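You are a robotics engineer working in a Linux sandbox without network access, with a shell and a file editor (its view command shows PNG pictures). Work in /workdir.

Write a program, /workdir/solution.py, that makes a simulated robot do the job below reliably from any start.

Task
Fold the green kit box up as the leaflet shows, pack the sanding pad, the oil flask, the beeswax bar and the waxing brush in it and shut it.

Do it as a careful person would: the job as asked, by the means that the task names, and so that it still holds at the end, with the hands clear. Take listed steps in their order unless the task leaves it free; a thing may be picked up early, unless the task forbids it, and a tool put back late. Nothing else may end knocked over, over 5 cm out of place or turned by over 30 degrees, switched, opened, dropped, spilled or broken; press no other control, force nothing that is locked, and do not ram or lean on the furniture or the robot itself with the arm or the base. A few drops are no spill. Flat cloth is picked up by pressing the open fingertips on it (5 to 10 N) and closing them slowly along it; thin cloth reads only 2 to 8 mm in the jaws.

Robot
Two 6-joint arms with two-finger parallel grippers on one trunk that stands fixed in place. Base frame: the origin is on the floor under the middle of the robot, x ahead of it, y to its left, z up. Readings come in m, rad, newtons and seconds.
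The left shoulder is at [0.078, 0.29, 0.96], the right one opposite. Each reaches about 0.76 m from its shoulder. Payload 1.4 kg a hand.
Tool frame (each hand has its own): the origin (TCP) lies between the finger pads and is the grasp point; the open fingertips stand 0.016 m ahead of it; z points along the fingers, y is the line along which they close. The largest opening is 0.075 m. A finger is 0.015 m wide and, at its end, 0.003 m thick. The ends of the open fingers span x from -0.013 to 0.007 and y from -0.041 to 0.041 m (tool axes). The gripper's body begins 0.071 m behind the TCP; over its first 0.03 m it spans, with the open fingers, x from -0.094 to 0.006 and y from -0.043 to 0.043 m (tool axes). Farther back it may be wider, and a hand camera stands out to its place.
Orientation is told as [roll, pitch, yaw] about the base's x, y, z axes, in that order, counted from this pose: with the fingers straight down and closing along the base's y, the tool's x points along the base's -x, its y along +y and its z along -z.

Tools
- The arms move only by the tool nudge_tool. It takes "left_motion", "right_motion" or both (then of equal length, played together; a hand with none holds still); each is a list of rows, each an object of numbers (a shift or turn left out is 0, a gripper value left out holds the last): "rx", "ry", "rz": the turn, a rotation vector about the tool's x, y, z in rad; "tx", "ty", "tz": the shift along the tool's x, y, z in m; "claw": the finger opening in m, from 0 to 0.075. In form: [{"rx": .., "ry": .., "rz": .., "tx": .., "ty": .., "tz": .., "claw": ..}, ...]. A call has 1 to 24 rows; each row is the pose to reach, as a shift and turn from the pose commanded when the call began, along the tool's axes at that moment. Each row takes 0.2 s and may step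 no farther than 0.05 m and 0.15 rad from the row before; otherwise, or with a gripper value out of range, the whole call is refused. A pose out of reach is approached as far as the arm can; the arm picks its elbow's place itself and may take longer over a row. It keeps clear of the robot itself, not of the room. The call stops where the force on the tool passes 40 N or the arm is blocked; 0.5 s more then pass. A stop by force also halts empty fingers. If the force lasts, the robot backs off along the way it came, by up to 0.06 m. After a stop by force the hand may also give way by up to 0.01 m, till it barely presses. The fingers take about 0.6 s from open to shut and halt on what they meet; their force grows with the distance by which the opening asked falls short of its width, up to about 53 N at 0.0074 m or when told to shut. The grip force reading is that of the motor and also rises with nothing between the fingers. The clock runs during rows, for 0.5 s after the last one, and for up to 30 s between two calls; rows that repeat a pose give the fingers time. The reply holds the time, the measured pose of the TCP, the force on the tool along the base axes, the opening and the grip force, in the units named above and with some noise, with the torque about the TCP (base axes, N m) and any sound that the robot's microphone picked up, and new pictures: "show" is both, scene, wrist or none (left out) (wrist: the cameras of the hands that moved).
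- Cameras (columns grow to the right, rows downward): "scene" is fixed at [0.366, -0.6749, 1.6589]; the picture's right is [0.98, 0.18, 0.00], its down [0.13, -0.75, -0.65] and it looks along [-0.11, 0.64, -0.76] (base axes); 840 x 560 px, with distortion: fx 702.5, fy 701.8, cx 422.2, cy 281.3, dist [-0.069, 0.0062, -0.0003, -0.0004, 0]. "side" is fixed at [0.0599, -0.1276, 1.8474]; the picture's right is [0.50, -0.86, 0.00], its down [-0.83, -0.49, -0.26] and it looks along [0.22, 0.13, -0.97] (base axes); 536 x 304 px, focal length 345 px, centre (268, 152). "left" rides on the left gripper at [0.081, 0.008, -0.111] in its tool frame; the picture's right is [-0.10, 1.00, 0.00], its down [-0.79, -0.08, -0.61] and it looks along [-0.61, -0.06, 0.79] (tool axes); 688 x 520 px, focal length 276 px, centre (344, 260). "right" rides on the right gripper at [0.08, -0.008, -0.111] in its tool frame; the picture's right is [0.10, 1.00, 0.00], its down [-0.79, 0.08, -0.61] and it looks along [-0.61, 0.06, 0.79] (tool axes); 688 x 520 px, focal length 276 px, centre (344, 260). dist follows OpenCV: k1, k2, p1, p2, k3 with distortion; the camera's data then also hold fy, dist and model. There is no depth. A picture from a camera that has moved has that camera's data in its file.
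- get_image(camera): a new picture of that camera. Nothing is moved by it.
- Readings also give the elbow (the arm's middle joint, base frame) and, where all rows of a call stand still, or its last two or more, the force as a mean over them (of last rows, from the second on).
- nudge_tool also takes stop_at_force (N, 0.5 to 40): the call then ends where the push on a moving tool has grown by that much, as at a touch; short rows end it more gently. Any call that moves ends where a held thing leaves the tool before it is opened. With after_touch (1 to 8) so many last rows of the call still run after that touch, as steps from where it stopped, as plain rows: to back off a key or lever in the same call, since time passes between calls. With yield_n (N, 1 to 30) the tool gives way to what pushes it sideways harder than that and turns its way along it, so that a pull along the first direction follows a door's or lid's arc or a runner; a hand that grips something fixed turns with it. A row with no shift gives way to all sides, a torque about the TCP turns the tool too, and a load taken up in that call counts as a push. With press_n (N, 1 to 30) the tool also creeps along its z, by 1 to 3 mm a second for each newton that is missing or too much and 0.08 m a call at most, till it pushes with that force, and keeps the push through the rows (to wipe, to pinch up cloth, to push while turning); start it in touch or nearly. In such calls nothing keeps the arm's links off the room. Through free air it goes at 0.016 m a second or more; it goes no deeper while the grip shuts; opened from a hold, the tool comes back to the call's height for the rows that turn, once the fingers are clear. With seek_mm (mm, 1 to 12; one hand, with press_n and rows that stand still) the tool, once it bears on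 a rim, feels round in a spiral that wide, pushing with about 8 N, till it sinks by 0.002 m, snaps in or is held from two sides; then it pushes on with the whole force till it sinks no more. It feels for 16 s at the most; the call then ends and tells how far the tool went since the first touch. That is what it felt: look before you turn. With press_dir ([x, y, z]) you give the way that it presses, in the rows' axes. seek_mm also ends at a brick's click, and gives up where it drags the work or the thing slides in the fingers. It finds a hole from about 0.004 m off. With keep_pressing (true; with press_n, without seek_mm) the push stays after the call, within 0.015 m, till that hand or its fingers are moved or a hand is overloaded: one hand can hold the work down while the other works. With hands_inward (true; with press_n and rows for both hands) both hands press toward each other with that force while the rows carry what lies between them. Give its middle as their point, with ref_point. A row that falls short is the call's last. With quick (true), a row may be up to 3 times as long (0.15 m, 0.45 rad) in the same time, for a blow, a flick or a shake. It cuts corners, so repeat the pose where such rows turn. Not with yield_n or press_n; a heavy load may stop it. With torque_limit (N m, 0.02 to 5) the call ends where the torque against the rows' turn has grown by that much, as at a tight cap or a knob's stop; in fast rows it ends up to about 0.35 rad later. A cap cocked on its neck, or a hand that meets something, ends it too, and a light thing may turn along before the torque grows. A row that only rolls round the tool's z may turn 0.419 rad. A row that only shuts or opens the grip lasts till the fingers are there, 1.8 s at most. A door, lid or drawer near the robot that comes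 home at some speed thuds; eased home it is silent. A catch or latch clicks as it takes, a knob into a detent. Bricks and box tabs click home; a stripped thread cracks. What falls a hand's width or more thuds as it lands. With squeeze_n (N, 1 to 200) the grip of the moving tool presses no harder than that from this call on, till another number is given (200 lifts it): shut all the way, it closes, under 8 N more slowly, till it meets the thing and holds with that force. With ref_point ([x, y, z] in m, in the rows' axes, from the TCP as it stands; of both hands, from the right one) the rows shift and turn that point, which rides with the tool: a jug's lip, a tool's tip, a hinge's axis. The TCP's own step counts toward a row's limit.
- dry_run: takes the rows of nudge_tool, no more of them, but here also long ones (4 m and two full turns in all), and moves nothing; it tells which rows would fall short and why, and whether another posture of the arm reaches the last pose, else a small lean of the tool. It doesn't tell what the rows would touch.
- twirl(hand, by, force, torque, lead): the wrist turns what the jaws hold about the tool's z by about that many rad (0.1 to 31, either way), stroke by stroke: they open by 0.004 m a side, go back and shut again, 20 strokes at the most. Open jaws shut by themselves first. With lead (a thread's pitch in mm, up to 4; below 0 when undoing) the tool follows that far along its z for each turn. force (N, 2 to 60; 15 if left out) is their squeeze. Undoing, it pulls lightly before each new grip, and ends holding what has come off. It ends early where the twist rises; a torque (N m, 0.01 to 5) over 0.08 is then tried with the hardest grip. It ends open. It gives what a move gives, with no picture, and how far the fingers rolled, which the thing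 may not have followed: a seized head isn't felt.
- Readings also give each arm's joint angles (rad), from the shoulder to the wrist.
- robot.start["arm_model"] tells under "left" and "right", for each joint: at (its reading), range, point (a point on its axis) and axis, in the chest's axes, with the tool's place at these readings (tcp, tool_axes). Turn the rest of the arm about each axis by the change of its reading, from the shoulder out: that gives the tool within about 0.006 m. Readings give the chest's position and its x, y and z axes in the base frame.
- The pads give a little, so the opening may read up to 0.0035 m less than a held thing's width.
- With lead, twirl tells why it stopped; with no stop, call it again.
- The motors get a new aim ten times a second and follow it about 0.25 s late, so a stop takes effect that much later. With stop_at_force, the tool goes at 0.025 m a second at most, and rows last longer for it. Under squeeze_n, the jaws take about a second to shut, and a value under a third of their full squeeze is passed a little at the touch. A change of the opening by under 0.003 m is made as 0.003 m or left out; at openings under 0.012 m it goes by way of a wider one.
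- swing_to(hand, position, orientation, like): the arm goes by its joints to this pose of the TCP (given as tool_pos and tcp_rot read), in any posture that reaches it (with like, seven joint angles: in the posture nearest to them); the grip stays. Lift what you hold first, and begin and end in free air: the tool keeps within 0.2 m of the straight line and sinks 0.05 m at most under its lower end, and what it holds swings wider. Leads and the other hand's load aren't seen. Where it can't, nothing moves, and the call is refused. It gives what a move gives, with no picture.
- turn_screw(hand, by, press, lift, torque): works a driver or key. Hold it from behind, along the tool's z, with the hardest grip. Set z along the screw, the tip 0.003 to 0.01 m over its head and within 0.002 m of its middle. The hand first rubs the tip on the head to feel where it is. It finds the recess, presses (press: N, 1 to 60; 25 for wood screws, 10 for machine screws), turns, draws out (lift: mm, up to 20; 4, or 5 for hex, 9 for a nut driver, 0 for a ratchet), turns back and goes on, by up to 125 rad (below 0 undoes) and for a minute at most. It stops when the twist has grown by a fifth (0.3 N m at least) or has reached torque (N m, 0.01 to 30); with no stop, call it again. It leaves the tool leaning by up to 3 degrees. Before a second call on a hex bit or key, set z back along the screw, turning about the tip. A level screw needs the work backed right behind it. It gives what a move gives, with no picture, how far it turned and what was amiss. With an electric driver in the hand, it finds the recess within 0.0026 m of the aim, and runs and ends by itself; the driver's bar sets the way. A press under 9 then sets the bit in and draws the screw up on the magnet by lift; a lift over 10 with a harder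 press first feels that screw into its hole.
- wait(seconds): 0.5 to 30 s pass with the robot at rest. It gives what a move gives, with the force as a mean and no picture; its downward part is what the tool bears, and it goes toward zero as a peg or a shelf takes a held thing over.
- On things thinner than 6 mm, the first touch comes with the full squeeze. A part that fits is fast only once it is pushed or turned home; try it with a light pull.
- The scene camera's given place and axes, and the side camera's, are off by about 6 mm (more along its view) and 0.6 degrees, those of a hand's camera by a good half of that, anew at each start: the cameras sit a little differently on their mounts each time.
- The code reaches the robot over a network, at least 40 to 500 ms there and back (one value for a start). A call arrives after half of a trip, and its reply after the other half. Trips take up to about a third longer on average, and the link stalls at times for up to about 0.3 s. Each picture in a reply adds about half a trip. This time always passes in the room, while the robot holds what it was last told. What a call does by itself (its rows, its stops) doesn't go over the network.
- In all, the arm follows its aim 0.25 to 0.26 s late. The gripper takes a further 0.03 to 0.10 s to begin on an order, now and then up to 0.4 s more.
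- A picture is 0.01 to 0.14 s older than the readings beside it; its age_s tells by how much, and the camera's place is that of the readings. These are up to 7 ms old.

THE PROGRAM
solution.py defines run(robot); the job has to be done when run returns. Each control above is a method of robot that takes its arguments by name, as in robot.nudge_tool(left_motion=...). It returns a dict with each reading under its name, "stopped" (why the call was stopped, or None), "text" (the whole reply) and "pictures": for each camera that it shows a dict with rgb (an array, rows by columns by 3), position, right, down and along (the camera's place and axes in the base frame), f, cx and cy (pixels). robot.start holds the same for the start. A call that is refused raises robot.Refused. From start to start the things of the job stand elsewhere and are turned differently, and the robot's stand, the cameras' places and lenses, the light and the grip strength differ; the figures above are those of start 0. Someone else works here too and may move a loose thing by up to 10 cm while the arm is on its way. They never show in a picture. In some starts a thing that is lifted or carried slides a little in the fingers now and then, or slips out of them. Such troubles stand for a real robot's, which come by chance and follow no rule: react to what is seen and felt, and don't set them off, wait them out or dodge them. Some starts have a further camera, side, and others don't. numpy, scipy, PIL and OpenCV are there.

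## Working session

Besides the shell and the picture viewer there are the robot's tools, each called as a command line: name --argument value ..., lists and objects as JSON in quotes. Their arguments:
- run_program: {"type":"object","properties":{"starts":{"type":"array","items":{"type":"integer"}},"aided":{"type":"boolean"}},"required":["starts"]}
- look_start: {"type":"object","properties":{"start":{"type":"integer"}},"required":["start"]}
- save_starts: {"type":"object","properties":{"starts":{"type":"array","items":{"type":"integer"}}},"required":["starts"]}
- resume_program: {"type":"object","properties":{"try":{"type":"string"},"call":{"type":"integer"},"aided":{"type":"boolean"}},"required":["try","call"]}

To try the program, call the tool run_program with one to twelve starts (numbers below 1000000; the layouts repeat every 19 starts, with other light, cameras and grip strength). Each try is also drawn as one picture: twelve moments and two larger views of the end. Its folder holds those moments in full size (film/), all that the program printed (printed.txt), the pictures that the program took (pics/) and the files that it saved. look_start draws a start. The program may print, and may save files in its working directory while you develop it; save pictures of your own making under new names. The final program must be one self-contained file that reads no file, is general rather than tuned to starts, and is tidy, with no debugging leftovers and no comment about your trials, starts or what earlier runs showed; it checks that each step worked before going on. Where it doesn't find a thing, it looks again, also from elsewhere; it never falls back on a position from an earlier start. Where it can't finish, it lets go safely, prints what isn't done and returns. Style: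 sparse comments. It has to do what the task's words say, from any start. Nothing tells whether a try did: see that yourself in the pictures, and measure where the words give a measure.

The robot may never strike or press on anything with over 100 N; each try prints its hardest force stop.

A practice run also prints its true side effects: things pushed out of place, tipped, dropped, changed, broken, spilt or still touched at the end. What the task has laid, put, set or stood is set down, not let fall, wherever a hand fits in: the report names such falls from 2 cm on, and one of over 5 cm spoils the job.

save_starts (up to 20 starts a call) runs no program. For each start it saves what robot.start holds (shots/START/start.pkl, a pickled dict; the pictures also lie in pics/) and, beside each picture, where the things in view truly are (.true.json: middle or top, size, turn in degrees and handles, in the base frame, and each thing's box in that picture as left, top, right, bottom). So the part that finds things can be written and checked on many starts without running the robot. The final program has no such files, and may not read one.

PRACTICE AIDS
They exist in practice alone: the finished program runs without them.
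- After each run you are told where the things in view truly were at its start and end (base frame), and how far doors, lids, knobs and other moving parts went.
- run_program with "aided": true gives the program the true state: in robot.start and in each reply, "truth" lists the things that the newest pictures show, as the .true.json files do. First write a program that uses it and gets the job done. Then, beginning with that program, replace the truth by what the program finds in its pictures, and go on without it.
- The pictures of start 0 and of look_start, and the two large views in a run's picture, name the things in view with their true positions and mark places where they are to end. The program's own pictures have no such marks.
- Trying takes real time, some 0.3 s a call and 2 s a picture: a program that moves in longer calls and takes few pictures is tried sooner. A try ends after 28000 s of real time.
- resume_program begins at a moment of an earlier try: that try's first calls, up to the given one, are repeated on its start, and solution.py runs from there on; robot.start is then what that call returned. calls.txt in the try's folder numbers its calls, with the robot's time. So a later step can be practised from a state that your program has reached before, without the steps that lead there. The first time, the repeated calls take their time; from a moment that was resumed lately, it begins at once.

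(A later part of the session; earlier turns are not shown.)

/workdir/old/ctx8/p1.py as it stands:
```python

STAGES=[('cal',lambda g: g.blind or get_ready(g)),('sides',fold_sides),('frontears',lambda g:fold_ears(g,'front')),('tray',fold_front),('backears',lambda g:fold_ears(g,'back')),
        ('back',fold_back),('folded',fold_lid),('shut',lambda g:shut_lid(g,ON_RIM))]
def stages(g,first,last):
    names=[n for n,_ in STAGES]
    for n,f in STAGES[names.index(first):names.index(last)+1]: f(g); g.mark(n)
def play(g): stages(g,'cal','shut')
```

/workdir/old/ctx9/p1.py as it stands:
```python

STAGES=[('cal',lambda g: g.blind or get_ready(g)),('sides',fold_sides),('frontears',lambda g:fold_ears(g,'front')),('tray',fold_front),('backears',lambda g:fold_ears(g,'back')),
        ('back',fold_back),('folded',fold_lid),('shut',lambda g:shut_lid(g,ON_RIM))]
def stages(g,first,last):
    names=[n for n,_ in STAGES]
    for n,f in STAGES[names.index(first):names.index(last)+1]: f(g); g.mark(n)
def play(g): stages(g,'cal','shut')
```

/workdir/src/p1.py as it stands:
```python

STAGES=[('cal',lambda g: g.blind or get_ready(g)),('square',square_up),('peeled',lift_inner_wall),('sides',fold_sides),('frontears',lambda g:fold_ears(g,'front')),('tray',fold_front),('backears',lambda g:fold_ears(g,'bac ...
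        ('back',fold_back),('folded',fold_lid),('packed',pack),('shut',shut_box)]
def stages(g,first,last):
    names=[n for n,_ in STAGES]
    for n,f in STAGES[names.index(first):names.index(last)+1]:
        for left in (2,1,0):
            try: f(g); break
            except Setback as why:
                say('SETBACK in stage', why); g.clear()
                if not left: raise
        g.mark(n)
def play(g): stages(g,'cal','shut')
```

```bash
cd /workdir; cat src/items.py src/pack.py src/shut.py
```

```text
# ---------------------------------------------------------------- the things to pack
def block(x0, x1, half, z0, z1):
    return np.array(list(product((x0, x1), (-half, half), (z0, z1)))) / 1000


class Item:
    """Its frame lies under its middle, x along it. Its looks are coloured blocks, drawn one over the other; the last one is sought first."""

    def __init__(self, size, looks, middle=0.0):
        self.length, self.width, self.height = np.array(size) / 1000
        self.high = np.array([self.length / 2, self.width / 2, self.height])
        self.low = self.high * [-1, -1, 0]
        self.looks, self.middle = looks, middle


ITEMS = {'sanding pad': Item((66, 40, 18), [('blue', block(-33, 33, 20, 0, 18))]),
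         'oil flask': Item((71, 36, 19), [('black', block(23, 35, 6, 5, 14)), ('brown', block(-34.5, 20, 16.5, 5, 15)), ('white', block(-27.5, 12, 11, 19, 19))], -0.006),
         'beeswax bar': Item((60, 34, 18), [('yellow', block(-30, 30, 17, 0, 18))]),
         'waxing brush': Item((68, 28, 19), [('red', block(-34, 34, 14, 9, 19))])}


def ramp(x, a, b):
    return np.clip((x - a) / (b - a), 0, 1)


def colours(picture):
    """How well each pixel matches each colour, judged against the table's wood."""
    red, green, blue = np.log(picture.rgb + 8).transpose(2, 0, 1)
    u, v, light = red - green - 0.14, blue - green + 0.12, green - 5.07
    wood = (np.hypot(u, v) < 0.12) & (light > -0.5)
    if wood.sum() > 2000:
        u, v, light = (x - np.median(x[wood]) for x in (u, v, light))
    return {'blue': ramp(v, 0.26, 0.42) * ramp(-u, 0.18, 0.3),
            'yellow': ramp(-v, 0.22, 0.42) * ramp(np.abs(u - 0.05), 0.32, 0.22),
            'red': ramp(u, 0.24, 0.44),
            'brown': ramp(u, 0.04, 0.16) * ramp(-light, 0.15, 0.45),
            'white': ramp(v - u, 0.06, 0.18) * ramp(light, -0.2, 0.05) * ramp(np.hypot(u + 0.14, v - 0.13), 0.28, 0.18),
            'black': ramp(-light, 0.4, 0.8) * ramp(u, -0.45, -0.3) * ramp(v - u, 0.05, 0.2)}


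def ground(box, eye, ray):
    """The frame, where the ray meets it, of what a thing seen along the ray lies on."""
    for name in ('lid', 'back wall', 'base'):
        F = box.frames[name] @ frame(p=EZ * CARD / 2)
        point = eye + ray * ((F[:3, 3] - eye) @ F[:3, 2] + 0.012) / (ray @ F[:3, 2]) - 0.012 * F[:3, 2]
        if F[2, 2] > 0.7 and within(PANELS[name].outline, apply(inv(F), point)):
            return frame(F[:3, :3], point)
    return frame(p=eye + ray * (TABLE + 0.012 - eye[2]) / ray[2] - 0.012 * EZ)


def match_item(picture, C, item, F, shades):
    """Lays the item's looks onto the picture near the frame F. Gives how well they fit, from 0 to 1, and the pose."""
    around = picture.project(C, apply(F, block(-65, 65, 65, 0, 20)))
    (x0, y0), (x1, y1) = np.clip([around.min(0), around.max(0)], 0, picture.clear.shape[::-1]).astype(int)
    clear = picture.clear[y0:y1, x0:x1]
    gains = [0 * clear] + [(2 * shades[colour][y0:y1, x0:x1] - 0.8) * clear for colour, _ in item.looks]

    def pose(v):
        return F @ frame(turn(EZ, v[2]), (v[0], v[1], 0))

    def outlines(v):
        return [cv2.convexHull(np.int32(8 * (picture.project(C, apply(pose(v), corners)) - (x0, y0)))) for _, corners in item.looks]

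    def drawn(v):
        mask = np.zeros(clear.shape, np.uint8)
        for i, outline in enumerate(outlines(v)):
            cv2.fillConvexPoly(mask, outline, i + 1, shift=3)
        return mask

    def score(v):
        return np.choose(drawn(v), gains).sum()

    best = max((np.array([*-turn(EZ, yaw)[:2, 0] * item.middle, yaw]) for yaw in range(0, 360, 20)), key=score)
    for scale in (4, 4, 2, 2, 1, 1, 0.5):
        best = max(best + np.vstack([np.zeros(3), np.eye(3), -np.eye(3)]) * scale * (0.001, 0.001, 2), key=score)
    mask = drawn(best) > 0
    area = max(mask.sum(), sum(cv2.contourArea(outline) for outline in outlines(best)[:2]) / 64, 1)
    near, far = (cv2.dilate(np.uint8(mask), np.ones(2 * [int(np.sqrt(area) * by) + 3])) for by in (0.15, 0.5))
    spill = 2 * shades[item.looks[-1][0]][y0:y1, x0:x1][far > near].sum()
    return (score(best) / 1.2 - spill) / area, pose(best)


def spot_items(sight, picture, names):
    """For each of these items, the best match in the picture: its fit and its pose."""
    C, shades, found = sight.camera(picture.camera), colours(picture), {}
    for name in names:
        item = ITEMS[name]
        colour, corners = item.looks[-1]
        _, _, stats, centres = cv2.connectedComponentsWithStats(np.uint8(cv2.blur(shades[colour], (3, 3)) * picture.clear > 0.45))
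        for size, uv in zip(stats[1:, 4], centres[1:]):
            ray = unit(picture.on_plane(C, uv, TABLE)[0] - C[:3, 3])
            if size < 20 or ray[2] > -0.3:
                continue
            F = ground(sight.box, C[:3, 3], ray)
            expected = cv2.contourArea(cv2.convexHull(np.float32(picture.project(C, apply(F, corners)))))
            if 0.3 < size / expected < 2.2 and 0.14 < F[0, 3] < 0.95 and abs(F[1, 3]) < 0.65:
                fit, pose = match_item(picture, C, item, F, shades)
                if fit > found.get(name, (0.33,))[0]:
                    found[name] = fit, pose
    return found


# ---------------------------------------------------------------- packing
ROOM = np.array([(-0.085, -0.072), (0.085, 0.06)])  # of the tray's floor, clear of where the wings and the flap come down
BERTHS = [(x, y) for y in (0.023, -0.031) for x in (0.041, -0.041)]
SQUEEZE = 20


def corners(name, F):
    return apply(F, list(product(*zip(ITEMS[name].low, ITEMS[name].high))))


def is_packed(rig, name, margin=0.0):
    p = apply(inv(rig.box.pose), corners(name, rig.items[name]))[:, :2]
    return (p > ROOM[0] + margin).all() and (p < ROOM[1] - margin).all()


def filling(name, F):
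    """The item as spheres."""
    item = ITEMS[name]
    pts = list(product(np.linspace(-1, 1, 5) * (item.high[0] - 0.008), np.linspace(-1, 1, 3) * (item.high[1] - 0.008), [0.01]))
    return np.c_[apply(F, pts), np.full(len(pts), 0.009)]


def berths(rig, name):
    """Free places in the tray, each with a dislike: those of two rows of two, else any other, else on top of the rest."""
    floor = rig.box.pose @ frame(p=CARD * EZ)
    rows = [(-20 * y, floor @ frame(p=(x, y, 0))) for x, y in BERTHS]
    others = [(2.0, floor @ frame(turn(EZ, yaw), (x, y, 0))) for x, y, yaw in product(np.linspace(-0.06, 0.06, 7), np.linspace(-0.045, 0.035, 6), (0, 90))]
    for places in (rows, others):
        places = [(dislike, F) for dislike, F in places if rig.item_gaps(filling(name, F)).min() > 0.002
                  and (np.abs(apply(inv(floor), corners(name, F))[:, :2] - ROOM.mean(0)) < np.diff(ROOM, axis=0) / 2 - 0.004).all()]
        if places:
            return places[:8]
    return [(0.0, F @ frame(p=ITEMS[under].height * EZ)) for under, F in rig.items.items() if under != name and is_packed(rig, under)]


def way_stations(rig, name):
    """Free places on the table."""
    wall, places = rig.leaflet[0, 3], []
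    for x, y in product(np.arange(wall - DEPTH + 0.06, wall - 0.05, 0.04), np.arange(rig.span[0], rig.span[1] - 0.04, 0.04)):
        column = np.array([(x, y, TABLE + z, 0.04) for z in np.arange(0.01, 0.15, 0.03)])
        if min(rig.box.gaps(column).min(), rig.item_gaps(column).min()) > 0.015:
            places += [frame(turn(EZ, yaw), (x, y, TABLE)) for yaw in range(0, 180, 45)]
    return places


def grip_pose(name, grip):
    """The hand's pose in the item's frame, and the item's width between the jaws."""
    item, (yaw, pitch, roll) = ITEMS[name], grip
    width, middle = (item.width, item.middle) if yaw % 180 == 0 else (item.length, 0.0)
    T = at_point(turn(EZ, yaw) @ DOWN @ turn(EY, pitch) @ turn(EX, roll), (middle, 0, 0.01), (-0.001, 0, 0.008))
    return shifted(T, EZ * (0.004 - apply(T, finger_points(width + 0.008, 0))[:, 2].min())), width


def taking(name, F, grip, lift=0.0, room=0.022):
    T, width = grip_pose(name, grip)
    return Step(shifted(F @ T, lift * EZ), min(OPEN, width + room), exempt=0.012)


def leaving(name, hand, grip, place, lift=0.0):
    """Where the reach asks for it, the hand leans toward its arm, and the item comes down on an edge."""
    G, flip, lean = place
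    own, width = grip_pose(name, grip)
    F = frame(turn(unit(np.cross(EZ, BASES[hand] - G[:3, 3])), lean) @ G[:3, :3] @ turn(EZ, flip), G[:3, 3])
    lowest = min(corners(name, F)[:, 2].min(), apply(F @ own, finger_points(width + 0.008, 0))[:, 2].min() - 0.002)
    return Step(shifted(F @ own, (G[2, 3] - lowest + lift) * EZ), min(OPEN, width + 0.01), exempt=0.012)


def plan_carry(rig, name):
    """The hand, its grip and the place that gets the item into the tray, or else to where it can be taken there from."""
    item, F = ITEMS[name], rig.items[name]
    rivals = {hand: rig.swept(other(hand), [Step(home_pose(other(hand)))]) for hand in HANDS}
    across = [((pitch / 25) ** 2 + (roll / 7) ** 2 + rig.tries * rig.dice.random(), (yaw, pitch, roll))
              for yaw, pitch, roll in product((0, 180), (0, 12, -12, 22, -22, 30, -30, -40), (0, 10, -10))]
    lengthwise = [(dislike + 10, (yaw + 90, pitch, roll)) for dislike, (yaw, pitch, roll) in across if roll == 0 and item.length < 0.069]

    def setting(places):
        options = [(dislike + (lean / 13) ** 2, (G, flip, lean)) for dislike, G in places for flip in (0, 180) for lean in (0, 13, 25)]
        return cache(lambda hand, grip: rig.choose(hand, options, lambda place: [leaving(name, hand, grip, place, lift) for lift in (0, 0.03)], rivals[hand], 30))

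    def best(F, grips, set_down, ceiling):
        plan = None
        for hand, (dislike, grip) in product(HANDS[::-1], sorted(grips)):
            cost = dislike + rig.cost(hand, [taking(name, F, grip)], rivals[hand], ceiling - dislike)
            if cost < ceiling and cost + set_down(hand, grip)[1] < ceiling and set_down(hand, grip)[0]:
                ceiling, plan = cost + set_down(hand, grip)[1], (hand, grip, set_down(hand, grip)[0])
        return ceiling, plan

    into_tray = setting(berths(rig, name))
    cost, plan = best(F, across, into_tray, 50)
    if cost > 14:
        level = [option for option in across if option[1][2] == 0]
        stations = [(best(G, level, into_tray, cost - 8), G) for G in way_stations(rig, name)]
        stations = [(onward, G) for (onward, found), G in stations if found]
        cost, plan = min((cost, plan), best(F, across + lengthwise, setting(stations), cost + 20 * (plan is None)), key=lambda pair: (pair[1] is None, pair[0]))
    if plan is None:
        raise Setback(f'no way to carry the {name}')
    say(f'{plan[0][0]} carry {name}', plan[1], (apply(inv(rig.box.pose), plan[2][0][:3, 3])[:2] * 1000).round(), plan[2][1:], f'cost {cost:.1f}')
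    return plan


def pick_up(rig, name, hand, grip):
    arm, planned = rig.arms[hand], rig.items[name]
    if np.linalg.norm(rig.arms[other(hand)].goal - home_pose(other(hand))) > 0.05:
        rig.travel(other(hand), home_pose(other(hand)))
    above = taking(name, planned, grip, 0.04)
    rig.travel(hand, above.T, above.claw)
    for lift in (0.022, None):
        F = see_items(rig, hand, [name]).get(name)
        if F is None:
            raise Setback(f'the {name} is not where it was')
        F = F @ frame(turn(EZ, 180 * (F[:3, 0] @ planned[:3, 0] < 0 and not ITEMS[name].middle)))
        if np.linalg.norm(F[:3, 3] - planned[:3, 3]) > 0.025 or F[:3, 0] @ planned[:3, 0] < 0.95:
            raise Setback(f'the {name} has moved')
        if lift:
            rig.follow(hand, [taking(name, F, grip, lift)] * 2, limit=3)
    rig.follow(hand, [taking(name, F, grip, lift) for lift in (0.012, 0.003, 0)], limit=2)
    rig.trace(hand, taking(name, F, grip))
    if (tip_of(arm.pose) - tip_of(arm.goal))[2] > 0.008:
        raise Setback(f'a finger has come down on the {name}')
    rig.send({hand: [Step(arm.goal, 0.0)]}, rest=1, squeeze_n=SQUEEZE)
    say('  grip', round(arm.width * 1000), arm.grip)
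    if arm.width < 0.008:
        raise Setback(f'the jaws missed the {name}')
    rig.carrying = hand, apply(inv(arm.goal), filling(name, F)[1::3, :3])


def set_down(rig, name, hand, grip, place):
    arm = rig.arms[hand]
    rig.ease(hand, [Step(rig.raised(hand, arm.goal, height)) for height in (0.015, 0.03, 0.05)], rows=3)
    home = inv(rig.box.pose) @ place[0]
    rig.travel(hand, rig.raised(hand, leaving(name, hand, grip, place).T, 0.085))
    rig.sight.loosen(0.002)
    if not rig.look(hand) and not rig.look('scene', 'side'):
        find_box(rig, rig.pictures('scene', 'side', hand))
    if np.abs(home[:2, 3]).max() < 0.07:
        place = rig.box.pose @ home, *place[1:]
    rig.follow(hand, [Step(leaving(name, hand, grip, place, lift).T) for lift in (0.06, 0.035, 0.015, 0.004, 0)], limit=3)
    rig.trace(hand, leaving(name, hand, grip, place))
    if arm.width < 0.008:
        raise Setback(f'the {name} has slipped out')
    if (tip_of(arm.pose) - tip_of(arm.goal))[2] > 0.02:
        raise Setback(f'the {name} does not go down')
    rig.carrying, rig.items[name] = None, place[0] @ frame(turn(EZ, place[1]))
    rig.send({hand: [Step(arm.goal, arm.width + 0.012)]}, rest=2, squeeze_n=200)
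    rig.ease(hand, [Step(rig.raised(hand, arm.goal, height)) for height in (0.012, 0.03, 0.05, 0.07)], rows=4)


def carry(rig, name):
    rig.wanted = name
    hand, grip, place = plan_carry(rig, name)
    rig.worker = hand
    pick_up(rig, name, hand, grip)
    for goal in (place, place, (rig.items[name], 0, 0), (rig.items[name], 0, 0)):
        try:
            return set_down(rig, name, hand, grip, goal)
        except Setback as why:
            if not rig.carrying or rig.arms[hand].width < 0.008:
                raise
            say('SETBACK', why)
    raise Trouble(f'could not set the {name} down')


def pack(rig):
    let_go(rig)
    failures, unsure = dict.fromkeys(ITEMS, 0), list(ITEMS)
    for _ in range(24):
        name = None
        try:
            find_items(rig, unsure)
            loose = [name for name in ITEMS if not is_packed(rig, name)]
            if not loose and len(unsure) == len(ITEMS):
                return
            if loose:
                name = min(loose, key=lambda name: (failures[name], -rig.items[name][1, 3]))
                rig.tries, unsure = failures[name], [name]
                carry(rig, name)
            if len(loose) <= 1:
                unsure = list(ITEMS)
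        except Setback as why:
            say('SETBACK', why)
            if name:
                failures[name] += 1
            rig.rise(rig.worker)
        rig.wanted = None
    raise Trouble('could not pack the ' + ', the '.join(name for name in ITEMS if not is_packed(rig, name)))


# ---------------------------------------------------------------- shutting
SHUT = {'back wall': 90, 'lid': 91, 'flap': 87}


def shut_lid(rig, holds, span=0.07, pin=0.01):
    """One hand pushes the lid over and holds it ajar on both fingertips, the other tucks the flap in."""
    wall, lid, kept = (rig.box.angles[name] for name in ('back wall', 'lid', 'flap'))
    rest = wall + lid

    def state(total, flap=kept):
        upright = min(wall + total - rest, np.interp(total, (140, 160), (90, 87)))
        return rig.box.folded({'back wall': upright, 'lid': total - upright, 'flap': flap})

    def push(option, total, back=0.0, more=0.0):
        along, tilt, lean, roll, low, last = option
        now = state(total)
        R = hand_axes(now.crease('back wall'), min(-last, max(total - 180, np.interp(total, (60, 110), (-tilt, -low)))), lean, roll)
        side = np.sign(-R[:, 1] @ now.crease('back wall')[:3, 0])
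        overlap = np.interp(total, (45, 95), (0.02, PANELS['lid'].length - span - pin))
        T, (out, _) = against(now, 'lid', R, along, overlap, side, back, flank=total < 65)
        claw = np.interp(total, (60, 100), (0, span))
        inward = now.frames['lid'][:3, 2]
        pinning = np.interp(total - 180 + low, (0, 10), (0, 9))
        turning = max(0.0, resistance('lid', total, rest) - pinning * pin) / (out + PANELS['back wall'].length * (total < 90)) + more
        point = (0.002, side * claw / 2 * (turning - pinning) / (turning + pinning + 1e-9), TIP_Z)
        return Step(T @ frame(p=(0, -side * claw / 2, 0)), claw, turning * inward + pinning * unit(inward - EZ), point, now)

    def tuck(option, total, flap, back=0.0):
        along, tilt, lean, roll = option
        now = state(total, flap)
        T, _ = against(now, 'flap', hand_axes(now.crease('front wall'), -tilt, lean, roll), along, 0.014, back=back, flank=False)
        return Step(T, 0.0, now.frames['flap'][:3, 2] * resistance('flap', flap, kept) / 0.03, box=now)

    def lower(*totals, more=0.0):
        rig.send({hand: [push(option, total, more=more) for total in totals]})
        rig.trace(hand, push(option, totals[-1]))
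        rig.sight.expect({name: state(totals[-1]).angles[name] for name in ('back wall', 'lid')}, 4)

    options = [((along / 0.03) ** 2 + ((tilt - 50) / 15) ** 2 + (lean / 25) ** 2 + ((45 - low) / 8) ** 2 + last / 10, (along, tilt, lean, roll, low, last))
               for along, tilt, lean, roll, low, last in product((0, 0.025, -0.025), (50, 40), (0, 15, -15, 30, -30), (0, 180), (45, 38), (0, 10, 20))]
    hand, option = assign(rig, 'shut the lid', options, lambda o: [push(o, rest, 0.01)] + [push(o, a) for a in (45, 65, 90, 120, 145, 165, 180) if a > rest], holds)
    helper, way = other(hand), rig.box.crease('front wall')[:3, 0]
    options = [((along / 0.025) ** 2 + ((tilt - 35) / 20) ** 2 + (lean / 30) ** 2 + (roll % 90 != 0) * 0.3 + rig.tries * rig.dice.random(), (along, tilt, lean, roll))
               for along, tilt, lean, roll in product((0, 0.02, -0.02), (45, 35, 25, 15, 5), (0, 15, -15, 30, -30, 42, -42), range(0, 360, 45))]
    grip, cost = rig.choose(helper, options, lambda o: [tuck(o, 155, kept, 0.012), tuck(o, 160, 100)], rig.swept(hand, [push(option, a) for a in (155, 165)]), 400)
    if grip is None:
        raise Trouble('no way to tuck the flap in')
    say(f'{helper[0]} tuck', grip, f'cost {cost:.1f}')

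    approach(rig, hand, lambda: push(option, rest, 0.012).T, push(option, rest).claw)
    marks = [rest] + [a for a in (55, 80, 100, 120, 133) if a > rest + 6] + [145]
    for a, b in zip(marks, marks[1:]):
        lower(*np.linspace(a, b, int(abs(b - a) / 5) + 2)[1:])
        rig.arms[hand].make_up(0.5, 2)
    let_go(rig)
    rig.travel(helper, shifted(tuck(grip, 155, kept, 0.012).T, 0.04 * way), 0.0)
    lower(148, 151, 153, 155)
    rig.sight.loosen(0.006)
    rig.look('scene', helper)
    ajar = rig.box.angles['back wall'] + rig.box.angles['lid'] - 155
    rig.follow(helper, [tuck(grip, 155 + ajar, kept, back) for back in (0.012, 0.004, 0.0)], limit=3)
    for total, flap in zip((155, 155, 155, 156, 158, 161, 164), (kept + 12, 78, 88, 97, 101, 100, 99)):
        tucking = tuck(grip, total + ajar * (total < 157), flap)
        rig.send({helper: [tucking], hand: [push(option, total, more=2 * (total > 157))]})
        rig.trace(helper, tucking)
        rig.arms[helper].make_up(0.6, 4)
    rig.ease(helper, [Step(shifted(tucking.T, d * (way + 0.5 * EZ))) for d in (0, 0.005, 0.015, 0.03, 0.05)])
    lower(168, 172, 176, 180, more=4)
    last = push(option, 182, more=10)
    rig.ease(hand, [last])
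    rig.trace(hand, last)
    rig.send({hand: [Step(last.T, None, part * last.push, last.point) for part in (0.6, 0.3, 0)] + [Step(shifted(last.T, z * EZ)) for z in (0.01, 0.03, 0.06)]})
    rig.sight.expect(SHUT, 4)
    rig.worker = helper
    rig.clear()
```

```bash
cd /workdir; cat tmp/off.py tmp/cov.sh tmp/cov.py 2>/dev/null; cat tmp/lab.py tmp/batch.py tmp/b1.py; cat sum.sh tr.sh
```

```text
# offline: load a checkpoint
import sys,glob,os; os.chdir('/workdir/tmp')
for f in 'kin arm box geo eye items rig survey fold place pack shut job dev'.split():
    if os.path.exists(f'/workdir/src/{f}.py'): exec(compile(open(f'/workdir/src/{f}.py').read(), f, 'exec'))
def ck(run,mark):
    g=DevRig.__new__(DevRig); restore(g, zlib.decompress(base64.b64decode(open(glob.glob(f'/workdir/runs/{run}*/ck_{mark}_*.txt')[0]).read()))); return g
def why(g,hand,steps,rival=None):
    for s in steps:
        c,q=g.reach_cost(hand,s.T); r=g.room_cost(hand,s,q,rival); print(f'  reach {c:.1f} room {r:.1f}',deg(q).round(),{k:round(v*1000) for k,v in g.tight.items() if v<0})
class Ideal:
    """a robot that goes exactly where it's told"""
    class Refused(Exception): pass
    def __init__(s,g): s.g=g; s.w={h:g.arms[h].width for h in HANDS}; s.calls=0; s.rows=0
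    def reply(s):
        r=dict(stopped=None,text='click',time=0)
        for h,a in s.g.arms.items():
            T=fk(h,a.aim); r.update({h+'_tool_pos':T[:3,3],h+'_tcp_rot':Rot.from_matrix(T[:3,:3]@DOWN.T).as_euler('xyz'),h+'_width':s.w[h],h+"_grip_force":0,h+"_joint angles":[0]*7,h+'_wrist_force':np.zeros(3)})
        return r
    def nudge_tool(s,**k):
        s.calls+=1
        for h in HANDS:
            for w in k.get(h+'_motion') or []: s.w[h]=w.get('claw',s.w[h]) if k.get('squeeze_n',99)>20 else 0.035 if k['squeeze_n']==20 else s.w[h]; s.rows+=1
        return s.reply()
    def wait(s,**k): return s.reply()
    def swing_to(s,**k): return s.reply()
def dry(g):
    g.robot=Ideal(g); g.look=lambda *c:1.0; g.snap=lambda *c:None; g.mark=lambda n:None; g.sounds=[]; g.record=[]
def fresh(n):
    """a rig at a start, with the box found"""
    f=f'/workdir/tmp/fresh_{n}.pkl'
    if os.path.exists(f): return restore(DevRig.__new__(DevRig),open(f,'rb').read())
    class R: start=pickle.load(open(f'/workdir/shots/{n}/start.pkl','rb')); Refused=Exception
    g=DevRig(R)
    P=[g.sight.prepare(c,d) for c,d in R.start['pictures'].items()]
    find_box(g,P); g.leaflet=find_leaflet(g,P)
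    import json
    for p in glob.glob(f'/workdir/shots/{n}/pics/*.true.json'):
        d=json.load(open(p)); g.seen(dict(text='',truth=d if isinstance(d,list) else d['things']))
    open(f,'wb').write(dump(g)); return g
#!/bin/bash
cd /workdir/tmp; export OMP_NUM_THREADS=1 OPENBLAS_NUM_THREADS=1; r=$1; shift
echo ${@:-0 1 2 3 4 5 6 7 8 9 10 11 12 13 14 15 16 17 18} | xargs -n1 -P2 python3 cover.py $r 2>&1 | sort -n -s
import sys,time,os; sys.path.insert(0,'/workdir'); os.chdir('/workdir/tmp')
import sim
for f in 'kin arm box geo eye items rig survey fold place pack shut job dev'.split():
    if os.path.exists(f'/workdir/src/{f}.py'): exec(compile(open(f'/workdir/src/{f}.py').read(), f, 'exec'))
BACKLASH*=0; PRIOR_MEAN[6:10]=0; DevRig.blind=True
NOISE=dict(shift=0.0); RNG=np.random.default_rng(0)
def _look(g,*c):
    g.seen(g.robot.robot.reply()); B=g.true_pose(); g.sight.x[56:59]=B[0,3],B[1,3],np.arctan2(B[1,0],B[0,0])
    g.sight.x[56:58]+=RNG.normal(0,NOISE['shift'],2); return True
def inspect(g,choices,*a): g.seen(g.robot.robot.reply()); g.peek(); say('=>',g.calls,g.status())
DevRig.look=_look; DevRig.snap=lambda g,*c:None; DevRig.mark=lambda g,n:say('MARK',n,g.status())
def _swing(s,hand,**k): s.cmd[hand]=read_pose({hand+'_tool_pos':k['position'],hand+'_tcp_rot':k['orientation']},hand); s.aim[hand]=ik(hand,s.cmd[hand])[0]; s.run(0.5); return s.reply()
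sim.Sim.swing_to=_swing
def begin(n, most={}, **P):
    r=sim.Sim(n, **P); r.preset(most); g=DevRig(r); g.peek(); g.leaflet=frame(turn(EY,33),(sim.EDGE[n]+0.37,0.05,TABLE))
    for h in HANDS: g.travel(h,home_pose(h))
    return r,g
def save(r,g,name): pickle.dump((r,dump(g)),open(f'st_{name}.pkl','wb'))
def load(name):
    r,d=pickle.load(open(f'st_{name}.pkl','rb')); r.touch={}; r.frames=[]; r.start=r.reply()
    return r,DevRig(r,base64.b64encode(zlib.compress(d)))
def touches(r):
    print(sorted({(a.split('_')[0] if 'finger' not in a or a.split('_')[1] in ('16',) else a, b) for a,b in r.touch if not a.endswith('_16')}))
EARS={'left side':150,'right side':150,'left front ear':170,'right front ear':170}
exec(open('/workdir/tmp/lab.py').read())
from multiprocessing import Pool
def job(a):
    global LOG,RNG
    np.set_printoptions(precision=1, suppress=True, linewidth=170)
    tag,f,n,seed,kw=a; LOG=open(f'/workdir/tmp/b_{tag}_{seed}.txt','w'); RNG=np.random.default_rng(seed); NOISE['shift']=0.0012
    try: out=f(n,seed,**kw)
    except Trouble as e: out='TROUBLE '+str(e)[:30]
    return f'{tag} n{n} s{seed} {out}'
def batch(jobs):
    with Pool(2,maxtasksperchild=1) as p:
        for l in p.imap(job,jobs): print(l,flush=True)
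def st(g): g.seen(g.robot.robot.reply()); return g.status().split('|')[0]
exec(open('/workdir/tmp/batch.py').read())
def f(n,seed,**U):
    TUNE.update(U); R=np.random.default_rng(seed); s=R.uniform(.75,1.25,3)
    r,g=begin(n,{'left side':R.uniform(156,178),'right side':R.uniform(156,178),'left front ear':170,'right front ear':170,'wall top':R.uniform(10,24),'inner wall':R.uniform(26,34)},seed=seed,strength=dict(zip(FRONT,s)))
    a=st(g); m=[]; g.mark=lambda n:m.append(st(g))
    try: roll_front(g,ON_BASE)
    except Trouble as e: m.append('TROUBLE')
    return re.sub(r' ?[lr]fe=(8[5-9]|9[01])','',f'{s.round(2).tolist()} {r.latched} | {a} | {m}')
batch([(t,f,(12,3,9,14,15,0)[i%6],i,U) for t,U in eval(sys.argv[1]).items() for i in range(int(sys.argv[2]))])
#!/bin/bash
# overview of a run without the traces
for d in /workdir/runs/$1*; do echo "== $(basename $d)"; grep -v "^   [0-9]\|holder\|STOP call\|^  [0-9]* look" $d/log.txt | sed -E 's/fw=(89|9.) wt=8. iw=9. //g; s/[lr]s=(89|9.) //g; s/[lr]fe=(89|90) //g; s/[lr]be=8[6-9] //g; s/ \| 0\.[0-9]+ 0\.[0-9]+ -?[0-9]+//; s/pose \[[^]]*\] -?[0-9.]+//; s/\(.(base|lid|wall top)., /(/; s/ reach 0\.[0-9]//; s/ \{\}//; s/; the commanded.*//; s/, /,/g' | cut -c1-${2:-140} | awk '/^=>/{printf " %s", $0; next} {printf "\n%s", $0}' ; echo; done
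#!/bin/bash
# tr.sh RUN from to : the traces of some calls
awk -v a=$2 -v b=$3 '{n=$1+0; if($1=="=>")n=$2; if(n>0)c=n; if(c>=a&&c<=b)print}' /workdir/runs/$1/log.txt | sed -E 's/fw=(89|9.) wt=8. iw=9. //g; s/[lr]be=(8[6-9]|90) //g; s/ \| 0\.[0-9]+ 0\.[0-9]+ -?[0-9]+//; s/ +/ /g; s/\[ /[/g' | cut -c1-${4:-150}
```

```bash
cd /workdir; mkdir -p old/ctx10; cp src/* old/ctx10/; cat tmp/cover.py; cat tmp/ed.py; python3 - <<'E'
import sys; sys.path.insert(0,'tmp')
from ed import *
E
```

```text
exec(open('/workdir/tmp/off.py').read()); exec(open('/workdir/src/p1.py').read())
def inspect(rig,choices,*a): pass
def find_items(rig,names): pass
def see_items(rig,hand,names): return {k:rig.items[k] for k in names}
def seek_box(rig): pass
import json
def truth(n):
    return {x['name']:x for f in glob.glob(f'/workdir/shots/{n}/pics/*.true.json') for x in json.load(open(f))['things']}
out=[]
def say(*a):
    s=' '.join(map(str,a)); log.write(s+'\n')
    m=re.match(r'([lr]) (.*?) \(.*cost (-?[\d.]+)',s)
    if m and 'carry' not in s: out.append(m[1].upper()+('^' if 'lift' in m[2] else '')+''.join(w[0] for w in m[2].split()[2:] or [m[2]])+(f':{float(m[3]):.0f}' if float(m[3])>7 else ''))
    if 'carry' in s and 'cost' in s: out.append(s[0].upper()+s.split()[3][:2]+('' if re.search(r'\[ *-?41\. +(23|-31)\.\]',s) else '*')+':%.0f'%float(s.split()[-1]))
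    if 'GOAL' in s: out.append('G%s%s'%(a[1].round(),a[2]))
    if 'TRAVEL' in s: out.append('T'+s.split()[-1])
    if 'SETBACK' in s: out.append('[SB]')
first,last=sys.argv[1].split('-')
for n in map(int,sys.argv[2:]):
    log=open(f'/workdir/tmp/cov_{n}.txt','w'); out.clear(); t=time.time()
    names=[a for a,_ in STAGES]
    g=fresh(n) if first=='square' else restore(DevRig.__new__(DevRig),open(f'/workdir/tmp/cov_{n}_{names[names.index(first)-1]}.pkl','rb').read())
    dry(g); g.verbose=False; g.blind=True; g.held_state=lambda:None; g.errors=lambda:''; g.reply=g.robot.reply()
    def mark(name):
        keep={k:g.__dict__.pop(k) for k in list(g.__dict__) if callable(g.__dict__[k])}
        open(f'/workdir/tmp/cov_{n}_{name}.pkl','wb').write(dump(g)); g.__dict__.update(keep)
    g.mark=mark; g.peek=lambda:None
    try:
        if first=='square':
            t_=truth(n); g.items={k:frame(turn(EZ,t_[k]['yaw']),(*t_[k]['centre'][:2],TABLE)) for k in ITEMS}; ys=np.r_[rim(g.box)[:,1],[F[1,3] for F in g.items.values()]]; g.span=ys.min(),ys.max()
            for h in HANDS: g.travel(h,home_pose(h))
        stages(g,first,last)
    except Trouble as e: out.append('!! '+str(e))
    print(n,f'{time.time()-t:.0f}s',' '.join(out),flush=True)
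def sub(f,a,b,n=1):
    f='/workdir/'+f; s=open(f).read(); assert a in s,(f,a); open(f,'w').write(s.replace(a,b) if n==0 else s.replace(a,b,n))
def cut(f,a,b,new):
    f='/workdir/'+f; s=open(f).read(); i=s.index(a); j=s.index(b,i) if b else len(s); open(f,'w').write(s[:i]+new+s[j:])
```

```bash
cd /workdir; cat src/eye.py
```

```text
# ---------------------------------------------------------------- pictures
GREEN = 0.09


def cam_pose(data):
    u, _, v = np.linalg.svd(np.c_[data['right'], data['down'], data['along']])
    return frame(u @ v, data['position'])


class Lens:
    def __init__(self, camera, data):
        self.camera = camera
        self.focal = np.array([data['f'], data.get('fy', data['f'])])
        self.centre = np.array([data['cx'], data['cy']]) - 0.5
        self.dist = np.array(data.get('dist', np.zeros(5)), float)
        self.clear = np.ones(np.shape(data['rgb'])[:2], np.float32)
        if camera in HANDS:
            self.clear[345:, 140:580] = 0

    def project(self, C, pts):
        q = (np.asarray(pts) - C[:3, 3]) @ C[:3, :3]
        x, y = (q[:, :2] / np.maximum(q[:, 2:], 1e-3)).T
        r2, k = np.minimum(x * x + y * y, 2.0), self.dist
        scale = 1 + k[0] * r2 + k[1] * r2 * r2
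        return np.c_[x * scale + 2 * k[2] * x * y + k[3] * (r2 + 2 * x * x), y * scale + k[2] * (r2 + 2 * y * y) + 2 * k[3] * x * y] * self.focal + self.centre

    def on_plane(self, C, uv, z):
        flat = cv2.undistortPoints(((np.asarray(uv, float) - self.centre) / self.focal).reshape(-1, 1, 2), np.eye(3), self.dist)[:, 0]
        rays = np.c_[flat, np.ones(len(flat))] @ C[:3, :3].T
        return C[:3, 3] + rays * ((z - C[2, 3]) / np.minimum(rays[:, 2], -1e-6))[:, None]

    def hide(self, C, spheres, margin):
        depth = (spheres[:, :3] - C[:3, 3]) @ C[:3, 2]
        reach = np.linalg.norm(spheres[:, :3] - C[:3, 3], axis=1)
        for uv, r, d, far in zip(self.project(C, spheres[:, :3]), spheres[:, 3] + margin, depth, reach):
            if d > max(1.2 * r, 0.4 * far):
                cv2.circle(self.clear, tuple(int(a) for a in uv), int(self.focal[0] * r * far / d / np.sqrt(d * d - r * r)) + 1, 0, -1)


class Picture(Lens):
    def __init__(self, camera, data):
        super().__init__(camera, data)
        self.rgb = cv2.GaussianBlur(np.asarray(data['rgb'], np.float32), (0, 0), 0.7)
        red, green, blue = self.rgb.transpose(2, 0, 1)
        self.green = (green - np.maximum(red, 0.85 * blue)) / (cv2.GaussianBlur(green + red, (0, 0), 5) + 10)


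def sample(image, uv, outside=0.0):
    return map_coordinates(image, [uv[..., 1], uv[..., 0]], order=1, cval=outside)


# ---------------------------------------------------------------- the box's edges in a picture
NAMES = list(PANELS)
SLOTS = [np.array([(32 * s, 65.5), (32 * s, 69.8), (68.3 * s, 69.8), (68.3 * s, 65.5)]) / 1000 for s in (1, -1)]


def within(outline, point):
    return cv2.pointPolygonTest(np.float32(outline[:, :2]), (float(point[0]), float(point[1])), False) >= 0


def cut_edges():
    """Points along the card's cut edges, their outward directions (both in their panel's frame) and their panels."""
    flats = [apply(panel.flat, panel.outline) for panel in PANELS.values()]
    found = []
    for index, outline in list(enumerate(flats)) + [(0, np.c_[slot, np.full(4, CARD / 2)]) for slot in SLOTS]:
        own, hole = inv(PANELS[NAMES[index]].flat), outline is not flats[index]
        for a, b in zip(outline, np.roll(outline, -1, 0)):
            length = np.linalg.norm(b - a)
            out = np.cross(b - a, EZ) / length
            out *= -1 if within(outline, (a + b) / 2 + 0.0005 * out) != hole else 1
            for t in np.linspace(0.004, length - 0.004, int(length / 0.006)):
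                p = a + (b - a) * t / length
                tab = NAMES[index] == 'inner wall' and out[1] > 0.9 and 0.031 < abs(p[0]) < 0.069
                if hole or not (tab or any(within(flat, p + 0.0012 * out) for flat in flats)):
                    found.append((apply(own, p), own[:3, :3] @ out, index))
    return map(np.array, zip(*found))


def lineage(name):
    return [] if name is None else lineage(PANELS[name].parent) + [name]


EDGE_AT, EDGE_OUT, EDGE_PANEL = cut_edges()
CARRIES = np.array([[hinge in lineage(name) for hinge in NAMES[1:]] for name in NAMES])
SOLIDS = [np.vstack([panel.outline + EZ * s * CARD / 3 for s in (1, -1)]) for panel in PANELS.values()]
HULLS = [ConvexHull(panel.outline[:, :2]).equations for panel in PANELS.values()]


def first_hit(box, eye, pts, owner):
    """How far along the rays to the points (1: at the point) they meet a panel other than their own."""
    hit = np.full(len(pts), np.inf)
    for index, F in enumerate(box.frames.values()):
        start, rays = (eye - F[:3, 3]) @ F[:3, :3], (pts - eye) @ F[:3, :3]
        t = (np.sign(start[2]) * CARD / 3 - start[2]) / (rays[:, 2] + 1e-12)
        inside = ((start[:2] + t[:, None] * rays[:, :2]) @ HULLS[index][:, :2].T + HULLS[index][:, 2]).max(1) < 0
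        hit = np.where(inside & (t > 0) & (owner != index), np.minimum(hit, t), hit)
    return hit


def visible_edges(picture, C, box, panels=None):
    """Where green card should end in the picture: the points, their pixels, the outward directions there, and their panels."""
    pick = np.isin(EDGE_PANEL, [NAMES.index(name) for name in panels or NAMES])
    owner, eye = EDGE_PANEL[pick], C[:3, 3]
    F = np.array(list(box.frames.values()))[owner]
    pts = np.einsum('nij,nj->ni', F[:, :3, :3], EDGE_AT[pick]) + F[:, :3, 3]
    out = np.einsum('nij,nj->ni', F[:, :3, :3], EDGE_OUT[pick])
    face = F[:, :3, 2] * np.sign(((eye - pts) * F[:, :3, 2]).sum(1))[:, None]
    pts += face * CARD / 2
    uv = picture.project(C, pts)
    along = picture.project(C, pts + 0.001 * np.cross(out, face)) - uv
    across = np.c_[along[:, 1], -along[:, 0]] / (np.linalg.norm(along, axis=1)[:, None] + 1e-9)
    per_mm = ((picture.project(C, pts + 0.001 * out) - uv) * across).sum(1)
    across *= np.sign(per_mm)[:, None]
    cut = ((picture.project(C, pts - CARD * face) - uv) * across).sum(1)
    step = out * np.minimum(0.002 / (np.abs(per_mm) + 1e-9), 0.01)[:, None]
    seen = (first_hit(box, eye, pts - step, owner) > 1) & (np.abs(per_mm) > 0.2) & (np.linalg.norm(along, axis=1) > 0.15)
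    seen &= (first_hit(box, eye, pts + step, owner) > np.where(cut > 1.3, 1, 99)) & ((pts - eye) @ C[:3, 2] > 0.03)
    seen &= (sample(picture.clear, uv + 4 * across) > 0.99) & (sample(picture.clear, uv - 4 * across) > 0.99)
    return pts[seen], uv[seen], across[seen], owner[seen]


def find_edges(picture, uv, across, reach):
    """The offset from each pixel, within its reach, at which the green ends; NaN where it doesn't."""
    offsets = np.arange(-int(np.max(reach, initial=0)) - 2.5, int(np.max(reach, initial=0)) + 3, 0.5)
    at = uv[:, None] + offsets[:, None] * across[:, None]
    green = sample(picture.green, at)
    drop = (green[:, :-4] - green[:, 4:]) * (green[:, :-4] > GREEN / 2) * (green[:, 4:] < 0.7 * green[:, :-4]) * (sample(picture.clear, at[:, 4:]) > 0.99)
    share = np.abs(offsets[2:-2]) / (np.reshape(reach, (-1, 1)) + 0.5)
    best = np.clip((np.minimum(drop, 0.12 + 0.1 * drop) * (1 - 0.5 * share) * (share <= 1)).argmax(1), 3, len(offsets) - 8)
    rows = np.arange(len(uv))[:, None]
    peak = (green[:, :-4] - green[:, 4:])[rows, best[:, None] + np.arange(-3, 4)].clip(1e-3) ** 3
    offset = offsets[2:-2][best] + peak @ np.arange(-1.5, 2, 0.5) / peak.sum(1)
    return np.where(drop[rows[:, 0], best] > 0.05, offset, np.nan)


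def support(picture, box):
    """By how much the picture bears out a box of this shape."""
    C = box.pose @ picture.view
    pts, uv, across, _ = visible_edges(picture, C, box)
    spread = 0.7 + 0.0015 * picture.focal[0] / ((pts - C[:3, 3]) @ C[:3, 2])
    miss = find_edges(picture, uv, across, 2 * spread + 1)
    return (np.nan_to_num(np.exp(-0.5 * (miss / spread) ** 2)) - 0.35).sum()


def coverage(picture, box):
    """The green area that the box's shape takes up in the picture, less the area that it takes up without green."""
    C, mask = box.pose @ picture.view, np.zeros(picture.green.shape, np.uint8)
    for F, solid in zip(box.frames.values(), SOLIDS):
        pts = apply(F, solid)
        if ((pts - C[:3, 3]) @ C[:3, 2]).min() > 0.01:
            cv2.fillConvexPoly(mask, cv2.convexHull(np.int32(8 * picture.project(C, pts))), 1, shift=3)
    return cv2.mean(picture.greenness, mask)[0] * cv2.countNonZero(mask) * (np.linalg.norm(box.pose[:3, 3] - C[:3, 3]) / picture.focal[0]) ** 2


def edge_slopes(picture, C, box, pts, across, owner, tipped):
    """How the edges shift in the picture with the camera's pose, the box's pose and its folds."""
    q = (pts - C[:3, 3]) @ C[:3, :3]
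    own = np.c_[across, -(across * q[:, :2]).sum(1) / q[:, 2]] * picture.focal[0] / q[:, 2:]
    world = own @ C[:3, :3].T
    F = np.array(list(box.frames.values()))[1:]
    folds = -np.einsum('nhi,hi->nh', np.cross(pts[:, None] - F[:, :3, 3], world[:, None]), F[:, :3, 1]) * (CARRIES[owner] * 1 - tipped * (np.array(NAMES[1:]) == 'back wall')) * rad(1)
    return np.c_[np.cross(own, q), -own, world[:, :2], np.cross(pts - box.pose[:3, 3], world)[:, 2], folds]


def fingertip(picture, uv):
    """The pixel of a fingertip that stands out against the green near uv, or None."""
    zoom, half = 4, 16
    grid = np.stack(np.meshgrid(*2 * [np.arange(-half, half, 1 / zoom)]), -1) + uv
    green = sample(picture.green, grid)
    around = np.median(green[:6 * zoom])
    count, parts = cv2.connectedComponents(np.uint8(green < (around + np.percentile(green[-3 * zoom:], 10)) / 2))
    if around < GREEN or count != 2 or not parts[-1].any() or parts[0].any() or parts[:half * zoom, [0, -1]].any():
        return None
    top = parts.any(1).argmax()
    return np.array([grid[top:top + 2 * zoom][parts[top:top + 2 * zoom] > 0][:, 0].mean(), grid[top, 0, 1]])


def twist(v):
    return frame(expm(v[:3]), v[3:6])


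def box_at(v, tipped):
    """Tipped: the lid lies on the table, and what the back wall's crease has kept lifts the tray."""
    pose, angles = frame(expm(EZ * v[2]), (v[0], v[1], TABLE)), dict(zip(NAMES, np.r_[0, v[3:]]))
    return Box(pose @ LINKS['back wall'] @ bend(-angles['back wall'] * tipped) @ inv(LINKS['back wall']), angles)


class Sight:
    """One running estimate of both arms' calibration, the fixed cameras' mounts, and the box's pose and folds."""
    PARTS = {'left': slice(0, 22), 'right': slice(22, 44), 'scene': slice(44, 50), 'side': slice(50, 56)}
    BOX = 56
    tipped = False

    def __init__(self, arms, pictures):
        self.arms = arms
        self.mounts = {name: cam_pose(data) for name, data in pictures.items() if name not in HANDS}
        self.lenses = {hand: Lens(hand, pictures[hand]) for hand in HANDS}
        self.x = np.r_[PRIOR_MEAN, PRIOR_MEAN, np.zeros(12 + 2 + len(NAMES))]
        self.cov = np.diag(np.r_[PRIOR_SD, PRIOR_SD, ([0.008] * 3 + [0.006, 0.006, 0.012]) * 2, 0.02, 0.02, 0.06, np.full(len(NAMES) - 1, 0.1)] ** 2)
        self.known = None, None
        for hand in HANDS:
            arms[hand].x = self.x[self.PARTS[hand]]

    @property
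    def box(self):
        key = np.r_[self.x[self.BOX:], self.tipped]
        if not np.array_equal(self.known[0], key):
            self.known = key, box_at(key[:-1], self.tipped)
        return self.known[1]

    def expect(self, angles, doubt=3.0):
        for name, angle in angles.items():
            i = self.BOX + 2 + NAMES.index(name)
            self.x[i], self.cov[i], self.cov[:, i] = angle, 0, 0
            self.cov[i, i] = doubt ** 2

    def doubt(self, names, by):
        i = [self.BOX + 2 + NAMES.index(name) for name in names]
        self.cov[i, i] += by ** 2

    def loosen(self, shift):
        self.cov[self.BOX:self.BOX + 3, self.BOX:self.BOX + 3] += np.diag([1, 1, 50]) * shift ** 2

    def drift(self, hand):
        """A new posture brings errors of its own."""
        i = self.PARTS[hand].start + np.arange(10, 16)
        self.cov[i, i] += np.repeat([0.0006, 0.0005], 3) ** 2

    def camera(self, name, x=None):
        x = (self.x if x is None else x)[self.PARTS[name]]
        if name not in HANDS:
            return self.mounts[name] @ twist(x)
        arm = self.arms[name]
        return arm.true_pose(arm.q, arm.lag, x) @ arm.camera_mount(x)

    def slopes(self, name, measure):
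        base = measure(self.x)
        out = np.zeros((len(base), len(self.x)))
        for i in np.arange(len(self.x))[self.PARTS[name]]:
            out[:, i] = (measure(self.x + 1e-5 * (np.arange(len(self.x)) == i)) - base) / 1e-5
        return out

    def prepare(self, name, data):
        picture, C = Picture(name, data), self.camera(name)
        for hand, arm in self.arms.items():
            spheres = arm_spheres(hand, arm.pose, arm.width, arm.q)
            picture.hide(C, spheres[SETBACK < 0.1] if hand == name else spheres, 0.005 if hand == name else 0.015)
        picture.greenness = np.clip(2 * picture.green / GREEN - 1, -1, 1) * picture.clear
        picture.shake = 0.4 + 0.4 * np.linalg.norm(self.arms[name].strain) if name in HANDS else 0.05
        return picture

    def see_fingers(self, picture):
        arm = self.arms[picture.camera]
        for side in (1, -1) if arm.width > 0.03 else (0,) if arm.width < 0.001 else ():
            def pixel(x):
                return picture.project(arm.camera_mount(x[self.PARTS[arm.hand]]), [APEX + [0, side * (arm.width / 2 + APEX_Y), 0]])[0]
            uv = fingertip(picture, pixel(self.x))
            if uv is not None:
                H, miss = self.slopes(arm.hand, pixel), uv - pixel(self.x)
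                weight = np.linalg.inv(H @ self.cov @ H.T + np.eye(2))
                if miss @ weight @ miss < 14:
                    self.x += self.cov @ H.T @ weight @ miss
                    self.cov -= self.cov @ H.T @ weight @ H @ self.cov

    def fit(self, picture, panels=None, commit=True):
        """Lays the box's edges onto the picture; where most of them are found there, the estimate takes that up."""
        C0 = self.camera(picture.camera)

        def offset(x):
            D = inv(C0) @ self.camera(picture.camera, x)
            return np.r_[logm(D[:3, :3]), D[:3, 3]]
        H = np.vstack([self.slopes(picture.camera, offset), np.eye(len(self.x))[self.BOX:]])
        prior = H @ self.cov @ H.T
        prior[:6, :6] += np.diag(np.repeat([0.004, 0.001], 3) * picture.shake) ** 2
        z, info = np.zeros(len(H)), np.linalg.inv(prior)
        for scale in 3 * 0.62 ** np.arange(8):
            C, box = C0 @ twist(z), box_at(self.x[self.BOX:] + z[6:], self.tipped)
            pts, uv, across, owner = visible_edges(picture, C, box, panels)
            if len(pts) < 15:
                return 0.0
            J = edge_slopes(picture, C, box, pts, across, owner, self.tipped)
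            reach = np.clip(scale * np.sqrt(((J @ prior) * J).sum(1)), 3, 60)
            miss = find_edges(picture, uv, across, reach)
            ok = np.isfinite(miss)
            noise = 1.0 + 0.0005 * picture.focal[0] / ((pts[ok] - C[:3, 3]) @ C[:3, 2])
            goal = miss[ok] + J[ok] @ z
            for width in (0.6, 0.3, 0.2):
                weight = 1 / (noise ** 2 + (0.3 * reach[ok]) ** 2) / (1 + ((goal - J[ok] @ z) / (width * reach[ok] + 0.5 * noise)) ** 2) ** 2
                cov = np.linalg.inv(info + (J[ok].T * weight) @ J[ok])
                z = cov @ (J[ok].T * weight) @ goal
        found = (np.abs(goal - J[ok] @ z) < noise).sum() / len(pts)
        picture.view = inv(box_at(self.x[self.BOX:] + z[6:], self.tipped).pose) @ C0 @ twist(z)
        if found > 0.6 and commit:
            gain = self.cov @ H.T @ info
            self.x += gain @ z
            self.cov -= gain @ (prior - cov) @ gain.T
            self.cov = (self.cov + self.cov.T) / 2
        return found

    def aligned(self, pictures, names):
        """The pictures in which the box is found by the panels that these folds don't move."""
        still = [name for name in NAMES if not set(names) & set(lineage(name))]
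        return [picture for picture in pictures if self.fit(picture, still, commit=False) > 0.6]

    def decide(self, pictures, guesses, judge):
        """Takes up the guess at some folds that the pictures bear out best, and tells by how much it beats any that is unlike it."""
        box = self.box
        angles = np.array([list(guess.values()) for guess in guesses])
        scores = np.array([sum(judge(picture, box.folded(guess)) for picture in pictures) for guess in guesses])
        best = np.argmax(scores - np.minimum(2, np.abs(angles - [box.angles[name] for name in guesses[0]]).sum(1) / 15))
        self.expect(guesses[best], 2.5)
        return scores[best] - scores[np.abs((angles - angles[best]).sum(1)) > 10].max()

    def locate(self, pictures):
        """Searches the whole table for the box, folded as it is thought to be."""
        cell, pad = 0.005, 70
        xs, ys = np.arange(-pad, 110 + pad) * cell + 0.15, np.arange(-pad, 170 + pad) * cell - 0.3
        box = self.box.moved(np.eye(4))
        pts = np.vstack([apply(box.frames[name], [(x, y, 0) for x in np.arange(p.low[0] + 0.004, p.high[0], 0.02) for y in np.arange(p.low[1] + 0.004, p.high[1], 0.02)
                                                 if within(p.outline, (x, y))]) for name, p in PANELS.items()])
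        level = np.round(pts[:, 2] / 0.015).astype(int)
        layers = {}
        for k in set(level):
            grid = np.stack(np.meshgrid(xs, ys, [TABLE + CARD + 0.015 * k], indexing='ij'), -1).reshape(-1, 3)
            votes = [sample(np.clip(picture.green / GREEN - 1, -1, 0.5) * picture.clear, picture.project(C, grid)) * (0.4 if picture.camera in HANDS else 1)
                     for picture, C in pictures]
            layers[k] = sum(votes).reshape(len(xs), len(ys))
        best = (-np.inf,)
        for yaw in rad(np.arange(0, 360, 3)):
            cells = np.round(pts @ expm(EZ * yaw).T / cell).astype(int) + pad
            score = sum(layers[k][i:i + 110, j:j + 170] for k, (i, j, _) in zip(level, cells))
            i, j = np.unravel_index(score.argmax(), score.shape)
            best = max(best, (score[i, j], xs[pad + i], ys[pad + j], yaw))
        self.x[self.BOX:self.BOX + 3] = best[1:]
        self.loosen(0.012)


APEX, APEX_Y = np.array([0.004, 0, TIP_Z]), 0.0024
```

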